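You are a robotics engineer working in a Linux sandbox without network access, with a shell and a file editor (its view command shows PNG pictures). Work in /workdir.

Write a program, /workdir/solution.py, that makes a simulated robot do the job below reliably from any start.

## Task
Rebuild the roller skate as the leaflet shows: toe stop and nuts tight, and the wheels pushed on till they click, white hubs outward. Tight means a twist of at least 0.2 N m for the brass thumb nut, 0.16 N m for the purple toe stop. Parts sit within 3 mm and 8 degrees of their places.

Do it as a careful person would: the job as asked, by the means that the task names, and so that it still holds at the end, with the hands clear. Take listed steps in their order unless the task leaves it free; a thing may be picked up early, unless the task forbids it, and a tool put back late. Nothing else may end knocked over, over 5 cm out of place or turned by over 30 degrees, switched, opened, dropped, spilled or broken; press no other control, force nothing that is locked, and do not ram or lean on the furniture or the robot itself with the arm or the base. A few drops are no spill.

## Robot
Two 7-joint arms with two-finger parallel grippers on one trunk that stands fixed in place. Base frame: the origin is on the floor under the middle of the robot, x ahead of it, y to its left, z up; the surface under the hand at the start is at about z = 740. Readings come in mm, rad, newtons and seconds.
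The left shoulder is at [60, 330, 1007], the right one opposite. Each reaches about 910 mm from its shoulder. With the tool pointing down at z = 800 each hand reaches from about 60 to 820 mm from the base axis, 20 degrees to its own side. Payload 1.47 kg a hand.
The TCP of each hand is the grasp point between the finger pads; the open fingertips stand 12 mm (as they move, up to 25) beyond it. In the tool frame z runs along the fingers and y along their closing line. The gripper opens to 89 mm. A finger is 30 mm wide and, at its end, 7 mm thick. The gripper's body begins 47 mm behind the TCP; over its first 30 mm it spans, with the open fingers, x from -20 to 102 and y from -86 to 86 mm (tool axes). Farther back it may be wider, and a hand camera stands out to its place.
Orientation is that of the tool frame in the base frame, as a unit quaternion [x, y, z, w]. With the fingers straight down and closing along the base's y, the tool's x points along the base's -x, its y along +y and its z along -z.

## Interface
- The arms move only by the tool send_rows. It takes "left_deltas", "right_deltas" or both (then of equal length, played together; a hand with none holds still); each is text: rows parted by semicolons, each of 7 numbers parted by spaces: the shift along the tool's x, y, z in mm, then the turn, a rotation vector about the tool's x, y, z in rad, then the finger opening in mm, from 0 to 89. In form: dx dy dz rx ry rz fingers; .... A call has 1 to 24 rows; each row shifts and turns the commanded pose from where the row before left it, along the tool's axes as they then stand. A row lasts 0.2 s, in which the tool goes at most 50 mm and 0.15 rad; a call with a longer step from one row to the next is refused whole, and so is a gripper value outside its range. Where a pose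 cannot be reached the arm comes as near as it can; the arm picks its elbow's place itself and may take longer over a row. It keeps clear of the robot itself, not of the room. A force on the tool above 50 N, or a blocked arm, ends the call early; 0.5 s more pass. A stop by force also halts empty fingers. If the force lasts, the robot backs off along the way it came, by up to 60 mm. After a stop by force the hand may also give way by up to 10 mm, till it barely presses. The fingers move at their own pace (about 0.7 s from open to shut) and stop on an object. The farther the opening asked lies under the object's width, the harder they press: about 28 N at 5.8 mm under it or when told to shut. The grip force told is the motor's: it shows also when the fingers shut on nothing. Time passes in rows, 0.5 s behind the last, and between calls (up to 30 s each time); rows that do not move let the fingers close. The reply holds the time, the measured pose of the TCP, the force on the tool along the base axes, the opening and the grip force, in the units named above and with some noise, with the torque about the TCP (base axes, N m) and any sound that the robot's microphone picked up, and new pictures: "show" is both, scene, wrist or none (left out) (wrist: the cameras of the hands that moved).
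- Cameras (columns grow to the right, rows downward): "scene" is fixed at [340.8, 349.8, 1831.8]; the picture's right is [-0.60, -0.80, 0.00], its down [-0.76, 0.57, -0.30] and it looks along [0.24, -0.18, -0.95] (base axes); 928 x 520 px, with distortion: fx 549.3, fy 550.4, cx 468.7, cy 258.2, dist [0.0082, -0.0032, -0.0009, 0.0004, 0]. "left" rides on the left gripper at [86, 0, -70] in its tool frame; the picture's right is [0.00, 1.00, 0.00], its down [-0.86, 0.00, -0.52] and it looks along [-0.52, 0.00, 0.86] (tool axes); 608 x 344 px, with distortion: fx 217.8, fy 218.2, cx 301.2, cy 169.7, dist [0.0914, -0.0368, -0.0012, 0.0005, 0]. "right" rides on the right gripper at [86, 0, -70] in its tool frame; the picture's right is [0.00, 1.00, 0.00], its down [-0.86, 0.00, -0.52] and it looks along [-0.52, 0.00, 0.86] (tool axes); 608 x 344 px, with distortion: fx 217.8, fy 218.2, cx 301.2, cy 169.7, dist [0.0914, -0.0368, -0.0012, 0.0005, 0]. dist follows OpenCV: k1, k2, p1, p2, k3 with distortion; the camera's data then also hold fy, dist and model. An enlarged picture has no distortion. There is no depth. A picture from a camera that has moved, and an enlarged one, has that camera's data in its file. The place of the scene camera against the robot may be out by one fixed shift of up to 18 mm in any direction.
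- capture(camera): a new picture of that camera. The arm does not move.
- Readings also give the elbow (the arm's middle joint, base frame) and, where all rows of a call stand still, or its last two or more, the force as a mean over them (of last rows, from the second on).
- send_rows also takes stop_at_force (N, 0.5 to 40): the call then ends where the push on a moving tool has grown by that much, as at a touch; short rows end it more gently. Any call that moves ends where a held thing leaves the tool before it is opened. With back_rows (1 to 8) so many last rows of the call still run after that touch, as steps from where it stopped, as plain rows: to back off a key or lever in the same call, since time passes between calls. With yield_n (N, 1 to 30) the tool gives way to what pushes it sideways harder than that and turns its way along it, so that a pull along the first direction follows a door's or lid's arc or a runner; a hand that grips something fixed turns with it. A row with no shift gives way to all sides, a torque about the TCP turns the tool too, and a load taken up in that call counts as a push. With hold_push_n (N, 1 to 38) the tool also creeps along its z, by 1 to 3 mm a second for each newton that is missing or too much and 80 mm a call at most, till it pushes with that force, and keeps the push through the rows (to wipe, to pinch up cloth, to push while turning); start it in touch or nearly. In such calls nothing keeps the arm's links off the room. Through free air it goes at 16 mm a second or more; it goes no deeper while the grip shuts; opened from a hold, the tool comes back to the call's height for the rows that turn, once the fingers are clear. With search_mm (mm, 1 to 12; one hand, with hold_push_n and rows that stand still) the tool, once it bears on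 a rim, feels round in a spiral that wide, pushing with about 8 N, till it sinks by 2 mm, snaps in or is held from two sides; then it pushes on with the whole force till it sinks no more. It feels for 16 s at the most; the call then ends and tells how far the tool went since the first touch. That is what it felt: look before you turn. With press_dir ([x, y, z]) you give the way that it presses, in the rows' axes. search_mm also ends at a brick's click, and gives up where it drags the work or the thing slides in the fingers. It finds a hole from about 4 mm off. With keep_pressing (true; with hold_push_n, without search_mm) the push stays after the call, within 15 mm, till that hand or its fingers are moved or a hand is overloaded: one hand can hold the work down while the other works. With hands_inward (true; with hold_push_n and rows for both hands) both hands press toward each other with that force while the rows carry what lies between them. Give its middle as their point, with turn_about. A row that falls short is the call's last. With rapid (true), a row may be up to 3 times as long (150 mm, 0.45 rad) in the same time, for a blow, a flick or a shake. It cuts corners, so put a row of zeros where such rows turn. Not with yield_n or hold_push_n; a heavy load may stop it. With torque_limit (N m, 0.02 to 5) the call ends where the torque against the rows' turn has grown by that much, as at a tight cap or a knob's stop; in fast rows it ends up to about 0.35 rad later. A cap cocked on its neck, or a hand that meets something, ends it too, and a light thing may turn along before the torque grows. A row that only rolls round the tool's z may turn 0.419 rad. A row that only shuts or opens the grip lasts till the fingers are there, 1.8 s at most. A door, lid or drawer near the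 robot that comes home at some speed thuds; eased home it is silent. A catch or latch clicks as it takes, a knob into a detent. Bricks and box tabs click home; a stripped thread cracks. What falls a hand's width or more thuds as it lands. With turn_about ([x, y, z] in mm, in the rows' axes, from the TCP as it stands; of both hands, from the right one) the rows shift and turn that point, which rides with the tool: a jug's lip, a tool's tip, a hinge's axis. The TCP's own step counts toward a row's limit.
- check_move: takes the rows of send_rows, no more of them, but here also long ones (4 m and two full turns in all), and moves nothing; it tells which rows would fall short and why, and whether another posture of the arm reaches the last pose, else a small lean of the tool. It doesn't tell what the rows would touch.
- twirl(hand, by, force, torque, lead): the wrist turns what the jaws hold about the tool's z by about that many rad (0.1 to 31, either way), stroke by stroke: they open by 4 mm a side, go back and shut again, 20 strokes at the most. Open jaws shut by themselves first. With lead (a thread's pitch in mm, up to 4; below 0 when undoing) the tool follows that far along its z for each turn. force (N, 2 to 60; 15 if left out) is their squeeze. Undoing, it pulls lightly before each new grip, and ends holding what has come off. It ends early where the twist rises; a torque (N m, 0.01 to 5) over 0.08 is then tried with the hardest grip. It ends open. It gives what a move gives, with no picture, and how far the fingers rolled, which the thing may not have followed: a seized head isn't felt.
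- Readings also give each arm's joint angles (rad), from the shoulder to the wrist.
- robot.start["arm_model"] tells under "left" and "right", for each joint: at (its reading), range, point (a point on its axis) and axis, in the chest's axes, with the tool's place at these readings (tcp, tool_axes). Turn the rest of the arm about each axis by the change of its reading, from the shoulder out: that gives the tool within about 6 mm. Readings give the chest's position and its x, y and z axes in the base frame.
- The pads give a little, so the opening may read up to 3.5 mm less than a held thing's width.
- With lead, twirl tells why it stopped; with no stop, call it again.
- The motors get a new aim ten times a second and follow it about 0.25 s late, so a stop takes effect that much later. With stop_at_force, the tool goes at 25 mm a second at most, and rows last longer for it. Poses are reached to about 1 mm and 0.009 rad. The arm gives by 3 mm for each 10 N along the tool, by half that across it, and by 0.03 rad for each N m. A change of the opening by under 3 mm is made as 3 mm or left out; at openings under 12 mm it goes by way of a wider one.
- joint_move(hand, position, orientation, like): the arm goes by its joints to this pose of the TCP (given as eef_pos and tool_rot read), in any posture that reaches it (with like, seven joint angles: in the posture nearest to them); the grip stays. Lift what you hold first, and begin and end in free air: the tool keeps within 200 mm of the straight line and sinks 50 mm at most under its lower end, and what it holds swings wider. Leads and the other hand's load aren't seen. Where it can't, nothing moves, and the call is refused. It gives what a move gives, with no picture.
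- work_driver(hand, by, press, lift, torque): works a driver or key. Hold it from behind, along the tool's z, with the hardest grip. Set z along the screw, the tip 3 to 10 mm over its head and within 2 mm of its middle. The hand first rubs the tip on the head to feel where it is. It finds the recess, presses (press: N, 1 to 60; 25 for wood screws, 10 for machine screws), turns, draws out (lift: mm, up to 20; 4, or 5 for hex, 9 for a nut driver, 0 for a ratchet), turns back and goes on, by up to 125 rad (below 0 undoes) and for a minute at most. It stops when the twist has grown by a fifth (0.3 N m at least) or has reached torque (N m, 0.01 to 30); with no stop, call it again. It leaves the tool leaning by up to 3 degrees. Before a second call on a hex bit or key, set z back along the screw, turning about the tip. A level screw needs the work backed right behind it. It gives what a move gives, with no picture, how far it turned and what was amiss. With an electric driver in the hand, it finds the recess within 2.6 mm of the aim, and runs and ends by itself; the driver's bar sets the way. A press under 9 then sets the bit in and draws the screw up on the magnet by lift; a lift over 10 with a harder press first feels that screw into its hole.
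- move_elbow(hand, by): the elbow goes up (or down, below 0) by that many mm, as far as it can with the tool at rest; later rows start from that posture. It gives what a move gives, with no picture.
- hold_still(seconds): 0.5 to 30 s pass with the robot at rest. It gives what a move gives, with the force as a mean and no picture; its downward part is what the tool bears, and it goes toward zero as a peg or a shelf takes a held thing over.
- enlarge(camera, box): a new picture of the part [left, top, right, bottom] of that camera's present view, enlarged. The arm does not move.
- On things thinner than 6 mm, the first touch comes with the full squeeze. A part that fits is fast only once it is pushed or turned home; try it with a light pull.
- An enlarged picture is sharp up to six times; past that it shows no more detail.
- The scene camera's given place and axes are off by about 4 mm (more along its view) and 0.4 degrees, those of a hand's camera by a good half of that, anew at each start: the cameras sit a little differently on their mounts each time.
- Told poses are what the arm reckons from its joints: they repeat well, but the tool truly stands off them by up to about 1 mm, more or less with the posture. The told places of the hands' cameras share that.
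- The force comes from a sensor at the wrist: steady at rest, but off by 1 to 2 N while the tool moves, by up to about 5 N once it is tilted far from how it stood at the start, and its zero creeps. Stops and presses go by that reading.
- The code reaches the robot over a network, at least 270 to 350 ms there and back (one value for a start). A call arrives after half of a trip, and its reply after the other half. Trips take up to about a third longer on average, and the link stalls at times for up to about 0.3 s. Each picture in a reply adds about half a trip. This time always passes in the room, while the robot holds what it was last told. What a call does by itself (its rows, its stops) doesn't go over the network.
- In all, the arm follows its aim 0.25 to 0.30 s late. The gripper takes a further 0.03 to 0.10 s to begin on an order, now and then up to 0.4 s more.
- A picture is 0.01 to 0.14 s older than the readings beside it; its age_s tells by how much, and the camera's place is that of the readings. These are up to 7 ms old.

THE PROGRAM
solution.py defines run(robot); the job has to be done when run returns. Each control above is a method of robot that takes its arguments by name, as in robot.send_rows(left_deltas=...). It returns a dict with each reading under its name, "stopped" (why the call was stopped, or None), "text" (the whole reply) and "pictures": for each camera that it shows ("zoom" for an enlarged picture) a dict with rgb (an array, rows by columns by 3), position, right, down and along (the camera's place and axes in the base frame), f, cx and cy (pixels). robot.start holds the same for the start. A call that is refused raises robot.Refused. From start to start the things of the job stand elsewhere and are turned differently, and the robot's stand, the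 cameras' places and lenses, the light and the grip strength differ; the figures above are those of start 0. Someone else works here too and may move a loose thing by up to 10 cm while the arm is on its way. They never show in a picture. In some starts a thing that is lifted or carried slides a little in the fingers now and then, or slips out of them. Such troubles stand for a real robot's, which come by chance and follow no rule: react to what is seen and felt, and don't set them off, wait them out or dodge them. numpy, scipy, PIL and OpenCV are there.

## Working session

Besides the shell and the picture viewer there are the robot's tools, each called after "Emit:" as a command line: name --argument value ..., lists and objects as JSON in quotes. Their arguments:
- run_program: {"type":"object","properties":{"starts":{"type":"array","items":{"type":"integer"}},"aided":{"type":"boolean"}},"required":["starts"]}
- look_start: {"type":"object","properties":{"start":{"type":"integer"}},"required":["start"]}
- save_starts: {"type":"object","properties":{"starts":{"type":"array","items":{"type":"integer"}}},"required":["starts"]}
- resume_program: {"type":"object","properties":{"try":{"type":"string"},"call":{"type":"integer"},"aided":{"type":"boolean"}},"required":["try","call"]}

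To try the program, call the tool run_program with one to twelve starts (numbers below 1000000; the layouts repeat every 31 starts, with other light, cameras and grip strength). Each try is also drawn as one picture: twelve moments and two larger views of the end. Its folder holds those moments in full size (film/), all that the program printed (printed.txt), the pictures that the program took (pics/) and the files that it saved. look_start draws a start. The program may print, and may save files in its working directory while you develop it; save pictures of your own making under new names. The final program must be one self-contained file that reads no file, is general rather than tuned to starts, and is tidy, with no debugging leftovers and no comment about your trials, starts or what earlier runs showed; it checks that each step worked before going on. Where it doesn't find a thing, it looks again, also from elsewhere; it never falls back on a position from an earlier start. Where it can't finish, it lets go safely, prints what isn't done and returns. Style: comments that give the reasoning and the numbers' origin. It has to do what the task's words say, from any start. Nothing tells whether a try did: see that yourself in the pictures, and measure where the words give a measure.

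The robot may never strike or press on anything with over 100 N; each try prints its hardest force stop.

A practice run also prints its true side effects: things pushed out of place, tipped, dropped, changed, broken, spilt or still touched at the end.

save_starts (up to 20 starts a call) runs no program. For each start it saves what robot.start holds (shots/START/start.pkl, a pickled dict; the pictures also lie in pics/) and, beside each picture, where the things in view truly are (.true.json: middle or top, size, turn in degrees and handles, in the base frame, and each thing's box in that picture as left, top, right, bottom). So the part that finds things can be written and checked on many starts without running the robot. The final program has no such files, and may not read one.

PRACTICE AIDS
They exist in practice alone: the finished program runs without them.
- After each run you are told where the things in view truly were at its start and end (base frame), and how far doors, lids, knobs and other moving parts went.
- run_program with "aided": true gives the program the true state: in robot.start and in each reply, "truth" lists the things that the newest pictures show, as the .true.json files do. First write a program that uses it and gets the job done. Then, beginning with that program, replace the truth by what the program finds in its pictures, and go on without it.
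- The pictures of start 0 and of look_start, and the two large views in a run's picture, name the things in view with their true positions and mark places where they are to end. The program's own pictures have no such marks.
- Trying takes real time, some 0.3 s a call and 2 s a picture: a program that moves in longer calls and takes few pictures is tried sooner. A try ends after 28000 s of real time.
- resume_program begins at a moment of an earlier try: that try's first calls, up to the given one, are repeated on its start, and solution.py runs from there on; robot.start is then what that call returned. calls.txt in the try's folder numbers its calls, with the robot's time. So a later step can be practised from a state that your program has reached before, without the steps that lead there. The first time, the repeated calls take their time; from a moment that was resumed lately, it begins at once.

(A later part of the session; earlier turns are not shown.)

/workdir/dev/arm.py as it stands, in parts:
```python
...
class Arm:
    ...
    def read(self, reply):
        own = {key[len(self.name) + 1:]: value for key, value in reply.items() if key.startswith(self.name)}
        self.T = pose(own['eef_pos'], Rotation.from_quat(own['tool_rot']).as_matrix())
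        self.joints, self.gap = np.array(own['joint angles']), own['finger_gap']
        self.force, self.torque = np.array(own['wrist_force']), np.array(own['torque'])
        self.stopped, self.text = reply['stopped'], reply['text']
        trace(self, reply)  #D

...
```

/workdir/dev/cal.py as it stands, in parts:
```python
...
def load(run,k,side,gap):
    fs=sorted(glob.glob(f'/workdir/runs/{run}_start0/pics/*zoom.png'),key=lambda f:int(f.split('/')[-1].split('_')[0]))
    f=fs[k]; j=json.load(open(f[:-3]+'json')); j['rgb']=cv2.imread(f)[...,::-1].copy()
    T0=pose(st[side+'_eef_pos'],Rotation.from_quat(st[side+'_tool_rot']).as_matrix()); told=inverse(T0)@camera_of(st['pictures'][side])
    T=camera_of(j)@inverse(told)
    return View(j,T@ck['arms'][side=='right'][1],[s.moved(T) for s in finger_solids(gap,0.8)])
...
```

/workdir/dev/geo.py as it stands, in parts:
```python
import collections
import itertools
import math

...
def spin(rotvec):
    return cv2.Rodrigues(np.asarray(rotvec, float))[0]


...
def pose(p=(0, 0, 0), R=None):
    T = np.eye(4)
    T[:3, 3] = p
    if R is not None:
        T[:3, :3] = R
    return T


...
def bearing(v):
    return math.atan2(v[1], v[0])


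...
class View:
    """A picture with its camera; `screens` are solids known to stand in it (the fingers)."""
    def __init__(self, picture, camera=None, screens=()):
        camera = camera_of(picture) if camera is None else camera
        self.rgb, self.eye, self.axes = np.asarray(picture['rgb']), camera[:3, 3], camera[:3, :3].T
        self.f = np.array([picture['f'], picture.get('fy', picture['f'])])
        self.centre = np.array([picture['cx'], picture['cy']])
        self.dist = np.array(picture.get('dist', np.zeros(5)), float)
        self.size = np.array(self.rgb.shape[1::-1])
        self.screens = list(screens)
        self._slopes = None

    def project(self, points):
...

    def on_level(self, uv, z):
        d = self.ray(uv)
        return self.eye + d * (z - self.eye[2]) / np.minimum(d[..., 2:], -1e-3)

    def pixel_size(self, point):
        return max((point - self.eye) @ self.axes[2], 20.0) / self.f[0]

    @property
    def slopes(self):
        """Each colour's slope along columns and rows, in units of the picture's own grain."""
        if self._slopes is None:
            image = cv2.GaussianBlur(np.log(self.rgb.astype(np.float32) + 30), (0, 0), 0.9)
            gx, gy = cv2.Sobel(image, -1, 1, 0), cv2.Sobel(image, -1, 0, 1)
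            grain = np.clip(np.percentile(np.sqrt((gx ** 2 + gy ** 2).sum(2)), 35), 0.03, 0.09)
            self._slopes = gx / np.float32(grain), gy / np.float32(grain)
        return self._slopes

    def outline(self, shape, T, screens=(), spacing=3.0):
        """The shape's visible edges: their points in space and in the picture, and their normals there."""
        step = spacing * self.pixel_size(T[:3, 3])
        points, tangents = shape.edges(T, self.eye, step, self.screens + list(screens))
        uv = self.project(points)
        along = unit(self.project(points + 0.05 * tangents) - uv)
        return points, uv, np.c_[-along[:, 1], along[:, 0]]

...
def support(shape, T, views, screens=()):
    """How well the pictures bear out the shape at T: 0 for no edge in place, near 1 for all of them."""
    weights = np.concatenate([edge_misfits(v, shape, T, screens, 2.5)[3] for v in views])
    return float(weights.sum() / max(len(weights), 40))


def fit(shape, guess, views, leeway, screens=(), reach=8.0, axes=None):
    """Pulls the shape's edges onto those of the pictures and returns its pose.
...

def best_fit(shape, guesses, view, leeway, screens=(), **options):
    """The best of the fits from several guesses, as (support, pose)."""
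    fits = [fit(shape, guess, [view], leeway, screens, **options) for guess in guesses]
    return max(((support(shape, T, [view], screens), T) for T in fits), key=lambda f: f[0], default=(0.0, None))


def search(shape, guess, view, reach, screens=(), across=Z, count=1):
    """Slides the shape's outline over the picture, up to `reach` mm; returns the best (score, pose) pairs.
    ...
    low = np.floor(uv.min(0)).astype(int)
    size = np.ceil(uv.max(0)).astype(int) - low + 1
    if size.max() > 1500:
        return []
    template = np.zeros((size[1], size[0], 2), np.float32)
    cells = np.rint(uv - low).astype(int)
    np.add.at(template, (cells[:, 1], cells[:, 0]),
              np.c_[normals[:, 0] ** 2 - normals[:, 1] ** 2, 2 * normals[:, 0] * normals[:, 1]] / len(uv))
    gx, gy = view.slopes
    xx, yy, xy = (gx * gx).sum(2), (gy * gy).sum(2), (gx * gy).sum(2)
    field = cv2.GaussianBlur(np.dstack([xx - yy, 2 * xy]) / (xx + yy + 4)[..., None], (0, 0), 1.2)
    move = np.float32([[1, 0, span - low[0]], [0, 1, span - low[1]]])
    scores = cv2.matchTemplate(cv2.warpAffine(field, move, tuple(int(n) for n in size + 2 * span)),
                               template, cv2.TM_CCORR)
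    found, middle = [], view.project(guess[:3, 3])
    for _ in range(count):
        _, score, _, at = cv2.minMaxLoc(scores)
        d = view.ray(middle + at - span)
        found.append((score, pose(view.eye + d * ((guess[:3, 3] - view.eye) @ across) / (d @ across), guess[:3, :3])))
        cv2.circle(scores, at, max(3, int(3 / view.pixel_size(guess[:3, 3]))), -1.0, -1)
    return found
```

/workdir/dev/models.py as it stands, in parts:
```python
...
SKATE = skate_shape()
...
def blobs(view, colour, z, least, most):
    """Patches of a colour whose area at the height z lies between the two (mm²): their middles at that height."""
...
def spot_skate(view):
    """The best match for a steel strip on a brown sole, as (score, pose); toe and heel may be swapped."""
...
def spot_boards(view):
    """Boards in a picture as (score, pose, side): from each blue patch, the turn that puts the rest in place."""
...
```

View /tmp/a.png

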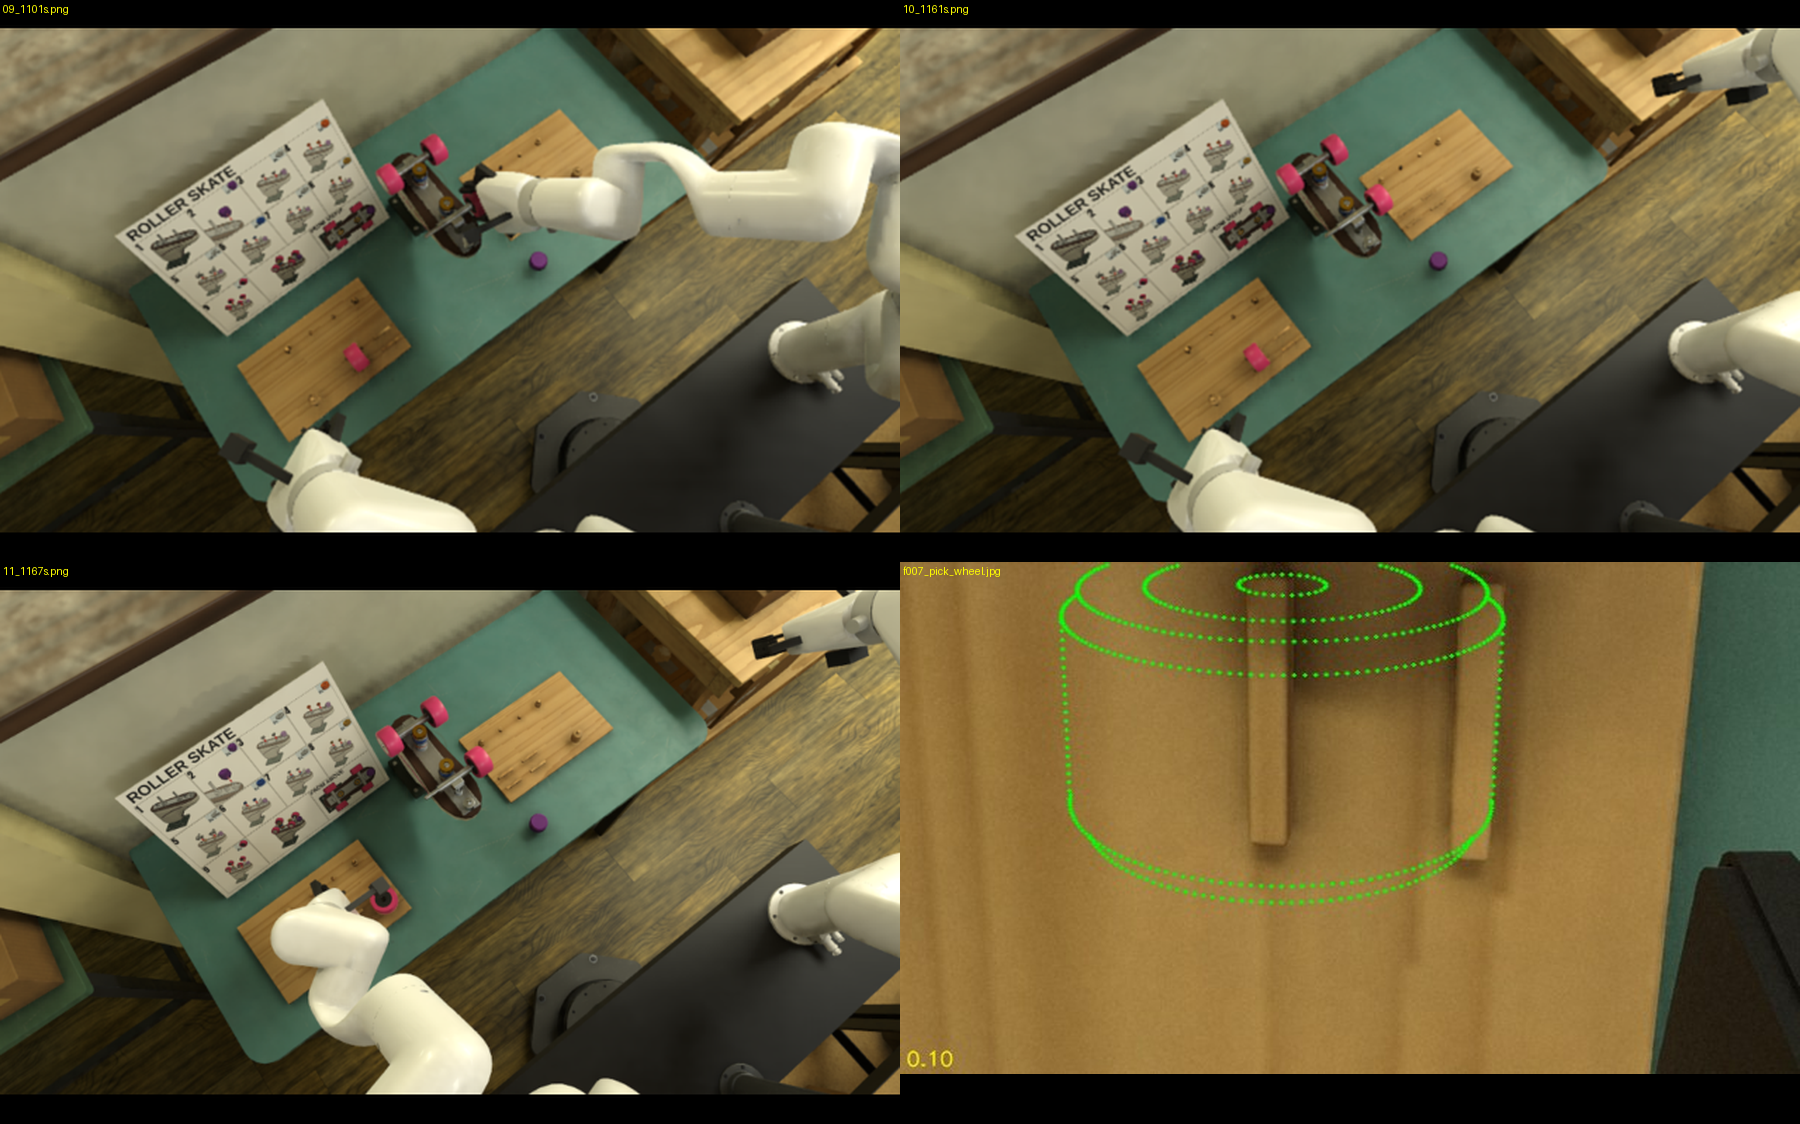

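```bash
cd /workdir/runs/018_start0; cut -c1-250 printed.txt | tail -60
```

```text
906.2 r fingers<screw<fill p[672.2 103.2 980. ] F[ 0.  -1.2 -0.5] M[0.16 0.02 0.01] g37.2 q0.1 0.6 0.6 1.6 0.4 0.3 -0.9
908.2 r move<stroke<screw p[677.2 102.4 980.2] F[ 0.3 -1.  -0.5] M[ 0.15  0.06 -0.01] g37.2 q0.1 1.1 0.8 0.8 0.2 1.1 -1.4
909.5 r fingers<screw<fill p[677.  102.4 980.6] F[-0.3 -1.3 -0.4] M[0.13 0.06 0.03] g26.4 q0.1 1.1 0.8 0.8 0.2 1.1 -1.4
911.8 r move<stroke<screw p[674.8 103.9 980.5] F[ 1.3 -0.2 -0.2] M[ 0.22  0.11 -0.01] g26.4 q-0.0 0.9 0.8 1.3 0.3 0.7 -1.3 stopped in row 6 (right hand): the torque grew by the amount asked; the commanded pose is now the measured one
  stroke 19 snug 0.28 -0.49 True 14 [ 2.24 -0.87  1.11] F [ 1.3 -0.2 -0.2] twist -0.002 26.4
913.2 r fingers<leave<fill p[674.8 103.9 980.4] F[ 0.2 -1.1 -0.7] M[0.18 0.05 0.  ] g36.8 q-0.0 0.9 0.8 1.3 0.3 0.7 -1.3
914.7 r move<leave<fill p[ 674.9  103.6 1010.5] F[ 0.3 -1.  -0.7] M[0.17 0.06 0.01] g36.8 q-0.0 0.8 0.8 1.2 0.3 0.8 -1.2
  seated 0.56 [ 0.42 -0.32  0.27] [-0.21 -0.07 -0.  ]
CHECKPOINT 468
== rear left wheel: left cost 3.07 from [585.06 334.36 780.  ] z [ 0.18 -0.22 -0.96] -> [ 0.49 -0.23 -0.84] arc 0
918.6 r move<rise<use p[ 657.8   91.  1044.7] F[ 0.1 -1.3 -0.5] M[ 0.18  0.03 -0.01] g36.8 q-0.1 0.7 0.8 1.3 0.3 0.8 -1.2
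922.0 r swing<park<use p[ 472.2 -411.5 1110.4] F[ 0.2 -0.7  0.2] M[0.09 0.08 0.  ] g36.8 q-0.2 -0.6 -0.0 2.3 0.0 0.9 -0.0
925.1 l swing<take<fill p[ 584.8  334.9 1045.2] F[0.  1.  0.5] M[-0.12  0.01 -0.05] g36.8 q-0.1 0.0 0.0 1.8 0.3 1.1 -1.8
927.6 l move<take<fill p[584.6 335.3 846.1] F[0.  0.9 0. ] M[-0.13 -0.01 -0.04] g73.6 q-0.1 0.3 0.0 2.1 0.4 0.6 -1.9
  pick wheel 0.55 [585.28 333.26 777.91] off [ 0.22 -1.09 -2.09] [-0.   -0.   -0.08]
932.3 l move<take<fill p[584.5 333.5 783.7] F[-0.1  0.9  0.4] M[-0.11  0.   -0.04] g73.6 q-0.1 0.4 0.1 2.2 0.5 0.5 -2.0
934.4 l fingers<take<fill p[584.3 333.3 783.9] F[0.  0.9 0.5] M[-0.1   0.02 -0.04] g52.8 q-0.1 0.4 0.1 2.2 0.5 0.5 -2.0
939.0 l move<carry<fill p[780.9 200.4 944.1] F[-0.3  1.  -0.3] M[-0.09  0.   -0.07] g52.8 q0.1 0.6 0.1 1.5 0.2 0.5 -1.6
  held 0.48 [-0.04 -0.12  0.41] [ 0.02  0.3  -0.  ] slid 0.61 [-2.06 -0.02  1.4 ] [-0.05 -0.5  -0.  ]
  host 0.87 [ 0.71 -0.77 -0.36] pin 0.54 [0.01 1.13 0.01]
941.5 l move<slide_on<fill p[781.3 191.  945.8] F[ 0.   0.9 -0.3] M[-0.1   0.03 -0.09] g52.8 q0.1 0.6 0.1 1.5 0.2 0.5 -1.6
  over [-0.03  0.39 -0.01]
949.1 l feel<slide_on<fill p[780.7 161.6 945.3] F[-0.1  2.   0. ] M[-0.12  0.04 -0.1 ] g52.8 q0.1 0.6 0.1 1.5 0.1 0.5 -1.5 the left tool went since the first touch: [-0.7, 0.0, 0.0] stopped in row 2 (left hand): it sank and bears again, or is held fr
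  felt [-0.29 -0.33  1.11]
  height 1.108067233625981
950.3 l move<push_home<fill p[781.  161.5 945.7] F[-0.2  3.6 -0.7] M[-0.13  0.03 -0.12] g52.8 q0.1 0.6 0.1 1.5 0.1 0.5 -1.5
  push [-0.09  0.13  1.02] [-0.49 -0.53  3.6 ]
951.4 l move<push_home<fill p[780.8 161.5 945.7] F[ 0.5  4.9 -0.7] M[-0.15  0.   -0.13] g52.8 q0.1 0.6 0.1 1.5 0.1 0.5 -1.5
  push [ 0.01 -0.04  1.02] [-0.83  0.08  4.9 ]
952.5 l move<push_home<fill p[780.9 161.4 945.6] F[-0.1  6.1 -0.3] M[-0.14  0.01 -0.14] g52.8 q0.1 0.6 0.1 1.5 0.1 0.5 -1.5
  push [-0.13 -0.01  0.94] [-0.18 -0.25  6.1 ]
953.7 l move<push_home<fill p[781.2 161.4 945.6] F[-0.3  7.1 -0.4] M[-0.12  0.02 -0.15] g52.8 q0.1 0.6 0.1 1.5 0.1 0.5 -1.5
  push [-0.28  0.25  0.94] [-0.17 -0.47  7.1 ]
954.9 l move<push_home<fill p[781.5 161.6 945.6] F[-0.4  9.2 -0.9] M[-0.15  0.02 -0.2 ] g52.8 q0.1 0.6 0.1 1.5 0.1 0.5 -1.5
  push [-0.43  0.51  1.16] [-0.54 -0.81  9.2 ]
956.0 l move<push_home<fill p[781.5 161.6 945.5] F[ 0.   9.9 -0.3] M[-0.16  0.06 -0.21] g52.8 q0.1 0.6 0.1 1.5 0.1 0.5 -1.5
  push [-0.51  0.47  1.15] [-0.22 -0.17  9.9 ]
957.3 l move<push_home<fill p[781.5 161.5 945.5] F[-0.6 10.9 -0.8] M[-0.13  0.05 -0.22] g52.8 q0.1 0.6 0.1 1.5 0.1 0.5 -1.5
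  push [-0.51  0.46  1.06] [-0.35 -0.94 10.9 ]
958.5 l move<push_home<fill p[781.6 161.3 945.5] F[-2.  12.6 -0.4] M[-0.15  0.07 -0.23] g52.8 q0.1 0.6 0.1 1.5 0.1 0.5 -1.5
  push [-0.56  0.53  0.86] [ 0.71 -1.95 12.59]
959.6 l move<push_home<fill p[781.6 161.2 945.5] F[-3.6 13.8 -0.2] M[-0.14  0.03 -0.23] g52.8 q0.2 0.6 0.1 1.5 0.1 0.5 -1.5
  push [-0.56  0.53  0.77] [ 1.68 -3.25 13.79]
960.8 l move<push_home<fill p[781.7 160.6 945.5] F[-3.5 15.5 -0.2] M[-0.09  0.05 -0.19] g52.8 q0.2 0.6 0.1 1.5 0.1 0.5 -1.5
  push [-0.61  0.63  0.19] [ 1.64 -3.16 15.49]
961.9 l move<push_home<fill p[781.7 160.5 945.5] F[-4.9 17.1  0.2] M[-0.08  0.05 -0.19] g52.8 q0.2 0.6 0.1 1.5 0.1 0.5 -1.5
  push [-0.61  0.61  0.11] [ 2.69 -4.18 17.08]
963.0 l move<push_home<fill p[781.7 160.5 945.5] F[-3.5 17.6 -0.3] M[-0.08  0.05 -0.17] g52.8 q0.2 0.6 0.1 1.5 0.1 0.5 -1.5
  push [-0.61  0.62  0.11] [ 1.56 -3.21 17.59]
964.1 l move<push_home<fill p[781.8 160.4 945.5] F[-4.8 19.   0.2] M[-0.05  0.05 -0.15] g52.8 q0.2 0.6 0.1 1.5 0.1 0.5 -1.5
  push+ [-0.66  0.7   0.03] [ 2.65 -4.1  18.98]
965.3 l move<push_home<fill p[781.4 160.  945.4] F[-7.1 20.3  0.7] M[-0.06  0.06 -0.35] g52.8 q0.2 0.6 0.1 1.5 0.1 0.5 -1.5 heard: snap
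  push+ [-0.55  0.31 -0.4 ] [ 4.23 -5.84 20.27]
966.5 l move<push_home<fill p[781.5 160.  945.3] F[-3.3 15.6 -0.3] M[-0.02  0.06 -0.32] g52.8 q0.2 0.6 0.1 1.5 0.1 0.5 -1.5
968.3 l fingers<leave<fill p[781.4 159.6 945.5] F[0.  1.1 0.1] M[-0.13  0.01 -0.1 ] g64.8 q0.1 0.6 0.1 1.5 0.1 0.5 -1.5
970.0 l move<leave<fill p[780.1 178.8 946.3] F[-0.1  0.6  0.1] M[-0.06  0.   -0.06] g64.8 q0.1 0.6 0.1 1.5 0.1 0.5 -1.6
  seated 0.53 [ 0.07 -0.14 -1.37] [-0.16  0.28 -0.  ]
CHECKPOINT 497
973.5 l move<rise<use p[ 754.5  185.2 1044.1] F[0.5 0.8 0.2] M[-0.07  0.08 -0.08] g64.8 q0.1 0.4 0.1 1.5 0.1 0.7 -1.5
977.2 l swing<park<use p[ 436.3  517.3 1110.4] F[0.  0.6 0.3] M[-0.07  0.02 -0.04] g64.8 q-0.5 -0.6 0.0 2.3 0.0 0.9 -0.0
```

```bash
cd /workdir; python3 - <<'E'
import json,glob
for f in sorted(glob.glob('shots/0/pics/*scene*.true.json')):
    d=json.load(open(f))
    print(d.keys())
    for t in d['things']: print(t)
E
ls runs
```

```text
dict_keys(['time_s', 'things'])
{'name': 'steel washer', 'centre': [690.0, 341.0, 760.0], 'size': [27.0, 26.0, 5.0], 'yaw': -88.0, 'tilt': 0, 'foot_top_z': [758.0, 763.0], 'box': [358, 274, 372, 287]}
{'name': 'orange cushion', 'centre': [688.0, 396.0, 756.0], 'size': [25.0, 24.0, 12.0], 'yaw': -88.0, 'tilt': 0, 'foot_top_z': [750.0, 762.0], 'box': [336, 291, 350, 304]}
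{'name': 'blue cushion', 'centre': [686.0, 451.0, 755.0], 'size': [25.0, 24.0, 11.0], 'yaw': -88.0, 'tilt': 0, 'foot_top_z': [750.0, 761.0], 'box': [313, 308, 327, 321]}
{'name': 'steel washer', 'centre': [684.0, 506.0, 760.0], 'size': [27.0, 26.0, 5.0], 'yaw': -88.0, 'tilt': 0, 'foot_top_z': [758.0, 763.0], 'box': [289, 324, 304, 338]}
{'name': 'skate truck', 'centre': [580.0, 515.0, 773.0], 'size': [56.0, 72.0, 47.0], 'yaw': 2.0, 'tilt': 0, 'foot_top_z': [750.0, 797.0], 'box': [295, 356, 332, 390]}
{'name': 'steel washer', 'centre': [753.0, -40.0, 760.0], 'size': [27.0, 26.0, 5.0], 'yaw': -90.0, 'tilt': 0, 'foot_top_z': [758.0, 763.0], 'box': [490, 150, 503, 162]}
{'name': 'orange cushion', 'centre': [753.0, -95.0, 756.0], 'size': [25.0, 24.0, 12.0], 'yaw': -90.0, 'tilt': 0, 'foot_top_z': [750.0, 762.0], 'box': [510, 137, 522, 149]}
{'name': 'blue cushion', 'centre': [753.0, -150.0, 755.0], 'size': [25.0, 24.0, 11.0], 'yaw': -90.0, 'tilt': 0, 'foot_top_z': [750.0, 761.0], 'box': [529, 124, 542, 136]}
{'name': 'steel washer', 'centre': [754.0, -205.0, 760.0], 'size': [27.0, 26.0, 5.0], 'yaw': -90.0, 'tilt': 0, 'foot_top_z': [758.0, 763.0], 'box': [549, 110, 561, 122]}
{'name': 'skate truck', 'centre': [650.0, -219.0, 773.0], 'size': [56.0, 72.0, 47.0], 'yaw': 0.0, 'tilt': 0, 'foot_top_z': [750.0, 797.0], 'box': [575, 124, 605, 153]}
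{'name': 'pink wheel', 'centre': [585.0, 334.0, 780.0], 'size': [54.0, 54.0, 30.0], 'yaw': -65.0, 'tilt': 90, 'foot_top_z': [753.0, 807.0]}
{'name': 'pink wheel', 'centre': [583.0, 402.0, 780.0], 'size': [54.0, 54.0, 30.0], 'yaw': -65.0, 'tilt': 90, 'foot_top_z': [753.0, 807.0], 'box': [354, 324, 381, 355]}
{'name': 'brass thumb nut', 'centre': [682.0, 564.0, 755.0], 'size': [27.0, 26.0, 11.0], 'yaw': -88.0, 'tilt': 0, 'foot_top_z': [750.0, 761.0], 'box': [264, 343, 279, 357]}
{'name': 'pink wheel', 'centre': [648.0, -38.0, 780.0], 'size': [54.0, 54.0, 30.0], 'yaw': -112.0, 'tilt': 90, 'foot_top_z': [753.0, 807.0], 'box': [513, 175, 540, 203]}
{'name': 'pink wheel', 'centre': [648.0, -106.0, 780.0], 'size': [54.0, 54.0, 30.0], 'yaw': -112.0, 'tilt': 90, 'foot_top_z': [753.0, 807.0], 'box': [538, 157, 565, 185]}
{'name': 'brass thumb nut', 'centre': [754.0, -263.0, 755.0], 'size': [27.0, 26.0, 11.0], 'yaw': -90.0, 'tilt': 0, 'foot_top_z': [750.0, 761.0], 'box': [568, 97, 581, 110]}
002_start1
003_start0
004_start0
005_start0
006_start0
007_start0
008_start0
009_start0
010_start0
011_start0
012_start0
013_start0
014_start0
015_start0
016_start0
017_start0
018_start0
019_start0
```

```bash
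cd /workdir/dev; cat t3.py t4.py t5.py t6.py; cat > t7.py <<'E'
import pickle, json, glob, sys
exec(open('geo.py').read()+open('models.py').read())
np.set_printoptions(precision=1, suppress=True, linewidth=200)
for s in range(20):
    st = pickle.load(open(f'/workdir/shots/{s}/start.pkl','rb'))
    L = {}
    for f in glob.glob(f'/workdir/shots/{s}/pics/*.true.json'):
        for t in json.load(open(f))['things']: L[(t['name'], tuple(t['centre']))] = t
    print('start', s, 'blue', [k[1] for k in L if k[0]=='blue cushion'], 'hands', st['left_eef_pos'], st['right_eef_pos'], 'cam', st['pictures']['scene']['position'])
    for n,p in st['pictures'].items():
        v = View(p)
        sk = spot_skate(v)
        print('   ', n, 'skate %.2f'%sk[0], None if sk[1] is None else (sk[1][:2,3], round(math.degrees(bearing(sk[1][:3,0])))), 'boards', [(round(a,2), T[:2,3], round(math.degrees(bearing(T[:3,0]))), side) for a,T,side in spot_boards(v)], 'toe', [p[:2] for p in blobs(v,'purple',760,600,2500)])
print([k for k in st if k not in ('pictures','arm_model')])
E
python3 t7.py | sed 's/array//g'
```

```text
exec(open('/workdir/dev/meas.py').read()); exec(open('/workdir/dev/models.py').read())
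import pickle
def campose(p): return pose(p['position'],spin(rotvec_of(np.c_[p['right'],p['down'],p['along']])))
for h in ('left','right'):
    L=[]
    for i in range(20):
        st=pickle.load(open(f'/workdir/shots/{i}/start.pkl','rb'))
        T0=pose(st[h+'_eef_pos'],Rotation.from_quat(st[h+'_tool_rot']).as_matrix()); M=inverse(T0)@campose(st['pictures'][h])
        p=st['pictures'][h]; L.append(np.r_[M[:3,3],math.degrees(math.atan2(-M[0,2],M[2,2])),np.degrees(M[1,2]),np.degrees(M[0,0]),p['f'],p['cx'],p['cy']])
    print(np.mean(L,0),np.std(L,0))
exec(open('/workdir/dev/meas.py').read()); exec(open('/workdir/dev/models.py').read())
import pickle
Q=[];A=[]
for i in range(20):
    st=pickle.load(open(f'/workdir/shots/{i}/start.pkl','rb'))
    for h in ('left','right'):
        Q+=list(st[h+'_joint angles']); A+=list(st['arm_model'][h]['at'])
        if i<3: print(np.array(st[h+'_eef_pos'])-np.array(st['chest position'])-st['arm_model'][h]['tcp'], (np.array(st[h+'_joint angles'])-st['arm_model'][h]['at'])*1000, st['arm_model'][h]['at'])
for name,Q in (('q',np.array(Q)),('at',np.array(A))):
    steps=np.linspace(.00105,.004,300000); s=np.array([abs(np.exp(2j*np.pi*Q/d).mean()) for d in steps]); k=s.argmax(); print(name,steps[k],s[k])
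exec(open('/workdir/dev/meas.py').read()); exec(open('/workdir/dev/models.py').read())
import glob
vs=[mkview('/workdir/runs/006_start0/pics/030_zoom.png'),mkview('/workdir/runs/006_start0/pics/032_zoom.png')]
fs=sorted(glob.glob('/workdir/runs/008_start0/pics/*zoom.png')); print(fs)
vs.append(mkview(fs[3],gap=60))
def build(p): return Shape([post(p['R'],p['zb'],p['z1']),post(p['r'],20,p['z2'],drawn=False)],[(0,0,p['z2'],p['r'])]),pose((p['x'],p['y'],740))
p=pfit(build,dict(R=19,zb=5,z1=27.5,z2=31,r=16,x=528,y=-20),['R','zb','z1','z2','r','x','y'],vs,reaches=(14,10,8,6,4,3,2,2))
tile([draw(v,[build(p)]) for v in vs],3)
import sys,pickle,time
exec(''.join(open(f'/workdir/dev/{n}.py').read() for n in 'geo models arm plan job dbg stub'.split()))
class R: pass
for st in map(int,sys.argv[1:]):
    r=R(); r.start=pickle.load(open(f'/workdir/shots/{st}/start.pkl','rb')); job=Job(r); stub_survey(job,st)
    for slot in job.slots:
        t0=time.time()
        try: part,plan=job.choose(slot)
        except Trouble as e: print(st,slot.name,e); continue
        A=plan.pick@plan.grip; B=job.seat(slot)@plan.place@plan.grip
        f=lambda T:f"z{T[:3,2]} xaz {math.degrees(bearing(T[:3,0])):.0f}"
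        print(st,f'{slot.name:26s} {plan.arm.name[0]} {plan.cost:5.2f} from {part.T[:2,3].round()} {f(A)} -> {f(B)} arc {math.degrees(plan.arc):.0f} {time.time()-t0:.1f}s')
        part.T,part.slot,slot.part=job.seat(slot),slot,part
start 0 blue [(686.0, 451.0, 755.0), (753.0, -150.0, 755.0)] hands [420.6, 328.7, 1131.0] [500.0, -72.7, 1126.0] cam [ 340.8  349.8 1831.8]
    scene skate 0.49 (([715., 114.]), 0) boards [(0.92, ([ 756.6, -145.5]), 2, -1), (0.71, ([692.6, 454.6]), 2, 1)] toe [([533.7, -16.6])]
    right skate 0.26 (([625., 111.]), 0) boards [(0.95, ([ 746.5, -150.4]), 0, -1), (0.9, ([679.6, 445.9]), -2, 1)] toe [([525.5, -20.2])]
    left skate 0.16 (([676., 324.]), 95) boards [(0.94, ([676.6, 444.2]), 0, 1), (0.8, ([ 738.5, -146.1]), 4, -1)] toe [([521. , -21.8])]
start 1 blue [(684.0, 308.0, 755.0), (698.0, -176.0, 755.0)] hands [334.8, 204.5, 1156.4] [375.8, -110.0, 1108.2] cam [ 380.7  731.6 1717.2]
    scene skate 0.44 (([715., 111.]), 0) boards [(0.92, ([690.1, 315.3]), -14, 1)] toe [([527.1,  78.6])]
    right skate 0.09 (([667., 243.]), 55) boards [(0.91, ([679. , 303.2]), -22, 1), (0.85, ([ 692.3, -176.3]), -8, -1)] toe [([523. ,  74.9])]
    left skate 0.46 (([703., 108.]), 0) boards [(0.95, ([678. , 303.3]), -20, 1), (0.63, ([ 691.7, -177.9]), -2, -1)] toe [([521.4,  70.2])]
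start 2 blue [(723.0, 474.0, 755.0), (773.0, -245.0, 755.0)] hands [375.4, 270.9, 1181.3] [385.4, -72.2, 1164.3] cam [ 251.8 -633.6 1529.4]
    scene skate 0.36 (([715., 111.]), 0) boards [(0.93, ([ 777.2, -249.7]), 6, -1), (0.89, ([727.7, 467.8]), -2, 1)] toe [([612.3,  21.2])]
    right skate 0.11 (([706., 279.]), 40) boards [(0.86, ([715.8, 459.7]), 0, 1)] toe [([603.2,  19.5])]
    left skate 0.52 (([709., 114.]), 0) boards [(0.93, ([715.4, 471.6]), 2, 1), (0.88, ([ 765.6, -236. ]), 16, -1)] toe [([604.5,  24.2])]
start 3 blue [(706.0, 452.0, 755.0), (760.0, -242.0, 755.0)] hands [324.1, 219.8, 1174.6] [385.2, -563.5, 1082.2] cam [ 138.5  817.8 1490.8]
    scene skate 0.16 (([745., 162.]), 10) boards [(0.91, ([698. , 449.9]), 4, 1), (0.76, ([ 750.5, -242.5]), 28, -1)] toe [([650.4, -53.1])]
    right skate 0.04 (([790., -24.]), 100) boards [] toe [([651.5, -60. ])]
    left skate 0.34 (([703., 114.]), 0) boards [(0.88, ([695.9, 452.1]), 0, 1), (0.85, ([ 752.3, -237.1]), 24, -1)] toe []
start 4 blue [(686.0, 360.0, 755.0), (691.0, -205.0, 755.0)] hands [329.5, 211.0, 1181.1] [381.4, -569.7, 1083.0] cam [ 151.4  759.9 1583.3]
    scene skate 0.39 (([718.,  99.]), 0) boards [(0.87, ([ 702. , -218.5]), 2, -1), (0.86, ([692.7, 353.3]), 20, 1)] toe [([654.6,   8.8])]
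    right skate 0.03 (([ 502., -246.]), 5) boards [(0.8, ([ 684.2, -214.1]), -10, -1)] toe [([644.7,  15.1])]
    left skate 0.20 (([709., 114.]), 0) boards [(0.89, ([678.9, 358.2]), 14, 1), (0.88, ([ 687.3, -202.8]), 2, -1), (0.55, ([678.9, 358.2]), 180, -1)] toe [([646.5,  20.3])]
start 5 blue [(706.0, 468.0, 755.0), (772.0, -135.0, 755.0)] hands [292.9, 656.2, 1120.1] [401.8, -539.4, 1110.6] cam [ 149.8 -443.  1868.4]
    scene skate 0.60 (([697., 111.]), 0) boards [(0.93, ([ 760. , -135.9]), 0, -1), (0.91, ([690.9, 462.1]), -14, 1)] toe [([540. , 149.7])]
    right skate 0.10 (([727.,  27.]), 50) boards [(0.82, ([ 757.2, -146.4]), -4, -1)] toe []
    left skate 0.14 (([616., 129.]), 165) boards [] toe [([550.8, 149.1])]
start 6 blue [(731.0, 430.0, 755.0), (710.0, -255.0, 755.0)] hands [358.1, 158.3, 1171.9] [381.8, -568.0, 1107.0] cam [ 300.9  899.9 1555.5]
    scene skate 0.11 (([520.,  18.]), 140) boards [(0.89, ([732.9, 426.5]), 2, 1)] toe [([518.2, -15.5])]
    right skate 0.05 (([745.,  21.]), 60) boards [(0.85, ([ 699.3, -255.4]), 2, -1)] toe [([513.7, -18.8])]
    left skate 0.10 (([706., 111.]), 0) boards [(0.9, ([725.4, 427.7]), -4, 1), (0.82, ([ 706.9, -256. ]), 10, -1)] toe [([517.1, -18.4])]
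start 7 blue [(711.0, 467.0, 755.0), (696.0, -185.0, 755.0)] hands [369.0, 279.2, 1101.0] [378.3, -98.9, 1125.0] cam [ 207.3 1181.1 1643.4]
    scene skate 0.29 (([754., 156.]), 5) boards [(0.9, ([711.9, 461.7]), 8, 1), (0.67, ([ 697.3, -193.8]), 26, -1)] toe [([506.3,  76.9])]
    right skate 0.15 (([676., 258.]), 40) boards [(0.85, ([700.6, 458.2]), -2, 1)] toe [([501.7,  89.3])]
    left skate 0.23 (([718., 108.]), 0) boards [(0.88, ([704.3, 463.3]), 0, 1), (0.85, ([ 689.9, -183.8]), 24, -1)] toe [([503.1,  87.8])]
start 8 blue [(633.0, 366.0, 755.0), (741.0, -107.0, 755.0)] hands [322.6, 221.5, 1187.8] [378.1, -99.2, 1157.6] cam [ 203.6  648.5 1638.3]
    scene skate 0.32 (([688., 108.]), 0) boards [(0.9, ([629.7, 368.1]), 0, 1), (0.83, ([ 739. , -107.5]), 2, -1)] toe [([544.3, 143.1])]
    right skate 0.16 (([661., 243.]), 40) boards [(0.92, ([629.7, 361.4]), -6, 1), (0.89, ([ 735.4, -108.9]), -4, -1)] toe [([545.7, 144.9])]
    left skate 0.15 (([643., 306.]), 85) boards [(0.9, ([628.5, 365.3]), -4, 1)] toe [([548. , 146.3])]
start 9 blue [(646.0, 459.0, 755.0), (725.0, -221.0, 755.0)] hands [328.2, 214.1, 1178.8] [393.5, -551.6, 1096.4] cam [ 225.   513.5 1843.2]
    scene skate 0.64 (([724., 102.]), 0) boards [(0.96, ([658.3, 454.3]), 10, 1), (0.92, ([ 739.1, -227.9]), -8, -1)] toe [([531. ,  58.6])]
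    right skate 0.04 (([775.,  12.]), 80) boards [(0.77, ([ 720.7, -222.9]), -20, -1)] toe []
    left skate 0.58 (([709., 114.]), 0) boards [(0.95, ([641.7, 459. ]), 6, 1)] toe [([517.9,  68.1])]
start 10 blue [(694.0, 386.0, 755.0), (760.0, -220.0, 755.0)] hands [331.3, 208.9, 1160.1] [379.5, -571.2, 1118.7] cam [ 189.2  579.7 1797.4]
    scene skate 0.44 (([712., 105.]), 0) boards [(0.96, ([694.2, 384.4]), -12, 1), (0.87, ([ 757.8, -224.7]), 14, -1)] toe [([590.6,  44.8])]
    right skate 0.15 (([721.,  24.]), 0) boards [(0.82, ([ 740.9, -233.2]), 4, -1)] toe [([581.3,  35.3])]
    left skate 0.17 (([703., 111.]), 0) boards [(0.92, ([684.8, 380.5]), -16, 1)] toe [([589. ,  49.4])]
start 11 blue [(702.0, 340.0, 755.0), (694.0, -223.0, 755.0)] hands [335.9, 202.0, 1185.7] [465.2, -649.9, 1101.2] cam [ 341.6  874.2 1565.2]
    scene skate 0.18 (([778., 162.]), 10) boards [(0.91, ([709. , 339.3]), 0, 1)] toe [([583.5,   9. ])]
    right skate 0.03 (([ 535., -315.]), 25) boards [(0.83, ([ 691.6, -230. ]), -8, -1)] toe []
    left skate 0.40 (([709., 111.]), 0) boards [(0.93, ([697.7, 340.5]), -6, 1), (0.86, ([ 690.5, -220.5]), 4, -1)] toe [([576.1,  13.8])]
start 12 blue [(662.0, 294.0, 755.0), (790.0, -164.0, 755.0)] hands [358.7, 156.2, 1138.4] [377.0, -106.4, 1188.7] cam [ 233.2  634.3 1659.7]
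    scene skate 0.24 (([700., 108.]), 5) boards [(0.92, ([667.3, 295.8]), -8, 1), (0.89, ([ 793.6, -164.1]), 0, -1)] toe [([517.2, -12.8])]
    right skate 0.15 (([682., 243.]), 40) boards [(0.94, ([659.3, 283.1]), -14, 1), (0.86, ([ 785.4, -170.7]), -4, -1)] toe [([513.7, -17.9])]
    left skate 0.17 (([649., 198.]), 100) boards [] toe [([509. , -16.8])]
start 13 blue [(705.0, 374.0, 755.0), (759.0, -121.0, 755.0)] hands [340.7, 192.4, 1179.7] [391.9, -554.0, 1107.4] cam [  73.8 -554.4 1727.1]
    scene skate 0.31 (([712., 114.]), 0) boards [(0.92, ([ 759.2, -118.4]), 2, -1), (0.88, ([704.4, 374.2]), -8, 1)] toe [([558.2,  39.9])]
    right skate 0.05 (([733.,  21.]), 55) boards [(0.78, ([ 751.5, -131.4]), -4, -1)] toe [([554.2,  29.5])]
    left skate 0.20 (([706., 111.]), 0) boards [(0.93, ([696.4, 371.7]), -6, 1)] toe [([550.6,  35.2])]
start 14 blue [(694.0, 364.0, 755.0), (749.0, -157.0, 755.0)] hands [389.1, 250.3, 1106.1] [386.3, -562.4, 1092.4] cam [ 333.2  616.8 1828.8]
    scene skate 0.47 (([706., 111.]), 0) boards [(0.94, ([691.3, 366.8]), 8, 1), (0.87, ([ 745.9, -152. ]), 12, -1)] toe []
    right skate 0.02 (([757.,  48.]), 10) boards [(0.77, ([ 745.6, -155.6]), 2, -1)] toe [([643.8,  37.8])]
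    left skate 0.35 (([709., 108.]), 0) boards [(0.89, ([688.6, 361.6]), 6, 1), (0.8, ([ 741.7, -155. ]), 14, -1)] toe [([643.5,  27.8])]
start 15 blue [(698.0, 312.0, 755.0), (699.0, -261.0, 755.0)] hands [344.3, 187.6, 1164.5] [366.5, -587.6, 1110.0] cam [ 119.9 -434.3 1850.7]
    scene skate 0.59 (([712., 123.]), 0) boards [(0.93, ([699.5, 323.6]), -16, 1), (0.92, ([ 700.2, -249.7]), -28, -1)] toe [([590.4,  62.1])]
    right skate 0.05 (([775.,  12.]), 80) boards [(0.79, ([ 691.3, -263.7]), -32, -1)] toe [([584.7,  51. ])]
    left skate 0.61 (([706., 108.]), 0) boards [(0.95, ([691.7, 308.5]), -14, 1), (0.82, ([ 691.3, -257.8]), -22, -1)] toe [([585.6,  46. ])]
start 16 blue [(729.0, 419.0, 755.0), (772.0, -183.0, 755.0)] hands [312.3, 641.1, 1140.4] [379.4, -96.8, 1144.1] cam [ 296.5  914.9 1579.3]
    scene skate 0.28 (([721.,  93.]), 0) boards [(0.9, ([740.7, 413.5]), 2, 1)] toe [([549.6, -25.2])]
    right skate 0.12 (([682., 282.]), 45) boards [(0.88, ([715.5, 411.5]), -8, 1)] toe [([533.9, -11.4])]
    left skate 0.14 (([583., 138.]), 160) boards [] toe [([530.5,  -7. ])]
start 17 blue [(665.0, 405.0, 755.0), (669.0, -167.0, 755.0)] hands [378.0, 266.9, 1098.0] [387.1, -59.3, 1178.6] cam [ 322.3  930.8 1426.6]
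    scene skate 0.13 (([727., 453.]), 120) boards [(0.86, ([664.9, 399.3]), 6, 1)] toe [([514. ,  28.7])]
    right skate 0.16 (([664., 276.]), 100) boards [(0.97, ([ 665.3, -173.4]), 12, -1), (0.93, ([661.5, 394.7]), -4, 1), (0.59, ([661.5, 394.7]), 174, -1)] toe [([515.5,  36.7])]
    left skate 0.18 (([709., 105.]), 0) boards [(0.91, ([658.4, 401.5]), -2, 1), (0.84, ([ 663.1, -172.3]), 16, -1), (0.62, ([658.4, 401.5]), 176, -1)] toe [([512. ,  35.9])]
start 18 blue [(674.0, 392.0, 755.0), (711.0, -232.0, 755.0)] hands [385.2, 257.0, 1105.2] [383.7, -77.1, 1093.9] cam [ 147.3  708.4 2033.2]
    scene skate 0.56 (([709., 105.]), 0) boards [(0.95, ([672.6, 386.6]), 12, 1)] toe [([573.6, 121. ])]
    right skate 0.12 (([661., 234.]), 40) boards [(0.86, ([665.9, 379.1]), 6, 1), (0.86, ([ 703. , -230.5]), 0, -1)] toe [([570.8, 123.5])]
    left skate 0.15 (([718., 111.]), 0) boards [(0.9, ([672.6, 391. ]), 10, 1), (0.78, ([ 707.4, -229.1]), 2, -1)] toe [([574.4, 126.8])]
start 19 blue [(739.0, -192.0, 755.0), (352.0, -612.0, 755.0)] hands [391.9, -1.4, 1126.1] [342.0, -439.0, 1181.0] cam [ 792.6  411.6 1491.3]
    scene skate 0.19 (([ 643., -435.]), 140) boards [(0.86, ([ 740. , -205.8]), -40, 1)] toe [([ 414.2, -355.6])]
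    right skate 0.53 (([ 580., -423.]), 135) boards [(0.94, ([ 347.8, -612. ]), -26, -1), (0.85, ([ 735.9, -194.6]), -50, 1)] toe [([ 417.7, -333.5])]
    left skate 0.51 (([ 580., -426.]), 135) boards [(0.91, ([ 737.6, -194.6]), -48, 1)] toe [([ 419.9, -340.6])]
['stopped', 'text', 'time', 'left_eef_pos', 'left_tool_rot', 'left_wrist_force', 'left_torque', 'left_finger_gap', 'left_finger_force', 'left_joint angles', 'left_elbow', 'right_eef_pos', 'right_tool_rot', 'right_wrist_force', 'right_torque', 'right_finger_gap', 'right_finger_force', 'right_joint angles', 'right_elbow', 'chest position', 'chest axes']
```

```bash
cd /workdir/runs; ls 012_start0 013_start0 014_start0 | grep -i -E "pick|runs|:"; ls 006_start0/pics | head -50
```

```text
012_start0:
f001_pick_steel_washer.jpg
f004_pick_steel_washer.jpg
f007_pick_orange_cushion.jpg
f010_pick_orange_cushion.jpg
013_start0:
f001_pick_truck.jpg
f004_pick_truck.jpg
014_start0:
f001_pick_blue_cushion.jpg
f004_pick_blue_cushion.jpg
f007_pick_steel_washer.jpg
f010_pick_steel_washer.jpg
f013_pick_brass_thumb_nut.jpg
000_left.json
000_left.png
000_right.json
000_right.png
000_scene.json
000_scene.png
005_zoom.json
005_zoom.png
007_zoom.json
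007_zoom.png
010_zoom.json
010_zoom.png
012_zoom.json
012_zoom.png
016_zoom.json
016_zoom.png
018_zoom.json
018_zoom.png
023_zoom.json
023_zoom.png
024_zoom.json
024_zoom.png
025_zoom.json
025_zoom.png
030_zoom.json
030_zoom.png
032_zoom.json
032_zoom.png
038_zoom.json
038_zoom.png
043_zoom.json
043_zoom.png
046_zoom.json
046_zoom.png
048_zoom.json
048_zoom.png
```

```bash
cd /workdir/dev; cp job.py job_old.py; python3 - <<'E'
import re
s=open('geo.py').read()
s=s.replace("import collections\nimport itertools","import collections\nimport functools\nimport itertools")
s=s.replace("        self._slopes = None\n","")
a=s.index("    @property\n    def slopes"); b=s.index("    def outline(self")
s=s[:a]+'''    @functools.cached_property
    def slopes(self):
        """Each colour's slope along columns and rows, in units of the picture's own grain."""
        image = cv2.GaussianBlur(np.log(self.rgb.astype(np.float32) + 30), (0, 0), 0.9)
        gx, gy = cv2.Sobel(image, -1, 1, 0), cv2.Sobel(image, -1, 0, 1)
        grain = np.float32(np.clip(np.percentile(np.sqrt((gx ** 2 + gy ** 2).sum(2)), 35), 0.03, 0.09))
        return gx / grain, gy / grain

    @functools.cached_property
    def directions(self):
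        """The direction of the edge at each pixel, as a vector at twice its angle: an edge has no front or back."""
        gx, gy = self.slopes
        xx, yy, xy = (gx * gx).sum(2), (gy * gy).sum(2), (gx * gy).sum(2)
        return cv2.GaussianBlur(np.dstack([xx - yy, 2 * xy]) / (xx + yy + 4)[..., None], (0, 0), 1.2)

'''+s[b:]
a=s.index("    gx, gy = view.slopes\n    xx, yy"); b=s.index("    move = np.float32")
s=s[:a]+s[b:]
s=s.replace("cv2.warpAffine(field, move,","cv2.warpAffine(view.directions, move,")
s=s.replace('''def best_fit(shape, guesses, view, leeway, screens=(), **options):
    """The best of the fits from several guesses, as (support, pose)."""
    fits = [fit(shape, guess, [view], leeway, screens, **options) for guess in guesses]
    return max(((support(shape, T, [view], screens), T) for T in fits), key=lambda f: f[0], default=(0.0, None))
''','''def best_fit(shape, guesses, views, leeway, screens=(), **options):
    """The best of the fits from several guesses, as (support, pose)."""
    fits = [fit(shape, guess, views, leeway, screens, **options) for guess in guesses]
    return max(((support(shape, T, views, screens), T) for T in fits), key=lambda f: f[0], default=(0.0, None))
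''')
s+='''

def recognise(shape, guesses, view, reach, leeway, count=1, wanted=lambda T: True):
    """The best fit among the `wanted` poses that searches from all the guesses turn up, as (support, pose)."""
    found = sorted((f for guess in guesses for f in search(shape, guess, view, reach, count=count)), key=lambda f: -f[0])
    likeliest = itertools.islice((T for _, T in found if wanted(T)), 10)
    # A thing's outline changes with its place in the picture, so search once more from close by.
    return best_fit(shape, [G for T in likeliest for _, G in search(shape, T, view, 6)], [view], leeway)
'''
open('geo.py','w').write(s)
E
cat > t8.py <<'E'
import pickle, json, glob, sys, time
exec(open('geo.py').read()+open('models.py').read())
np.set_printoptions(precision=1, suppress=True, linewidth=200)
for s in range(20):
    st = pickle.load(open(f'/workdir/shots/{s}/start.pkl','rb'))
    at = np.array([740,60,900.]) if s!=19 else np.array([560,-390,900.])
    for n in ('left',):
        v = View(st['pictures'][n]); t=time.time()
        sc,T = recognise(SKATE,[pose(at,spin(a*Z)) for a in np.radians(np.arange(0,360,4))+.03],v,130,(4,4,2,.002,.002,.05))
        print(s,n,round(sc,2),T[:3,3],round(math.degrees(bearing(T[:3,0])),1),round(time.time()-t,1))
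E
python3 t8.py
```

```text
0 left 0.34 [689.7  73.  899.5] -32.9 1.2
1 left 0.54 [718.3 105.6 900.6] -0.0 1.1
2 left 0.51 [717.1 111.2 900. ] 0.0 1.1
3 left 0.48 [717.  112.5 900. ] -0.2 1.1
4 left 0.51 [719.  109.8 900.5] -0.5 1.1
5 left 0.34 [891.1  94.6 901.3] -52.2 1.1
6 left 0.54 [719.4 109.7 900.7] 0.3 1.1
7 left 0.33 [722.9 107.5 899.5] -0.7 1.2
8 left 0.51 [718.  111.7 900.1] 0.3 1.0
9 left 0.46 [720.9 112.4 900. ] 0.1 1.1
10 left 0.41 [717.3 109.8 899.9] -0.1 1.1
11 left 0.49 [718.8 110.2 901.1] 0.2 1.0
12 left 0.45 [711.6 106.  900.4] 0.2 1.1
13 left 0.51 [714.7 110.7 900.3] 0.4 1.1
14 left 0.47 [718.3 108.  900.7] -0.2 1.2
15 left 0.53 [717.2 107.7 900.3] 0.1 1.0
16 left 0.47 [711.3 109.  899.5] -0.0 1.1
17 left 0.46 [721.5 104.1 901. ] -0.0 1.2
18 left 0.43 [722.  108.7 901.1] -0.2 1.2
19 left 0.53 [ 589.4 -437.1  900.9] -44.9 1.3
```

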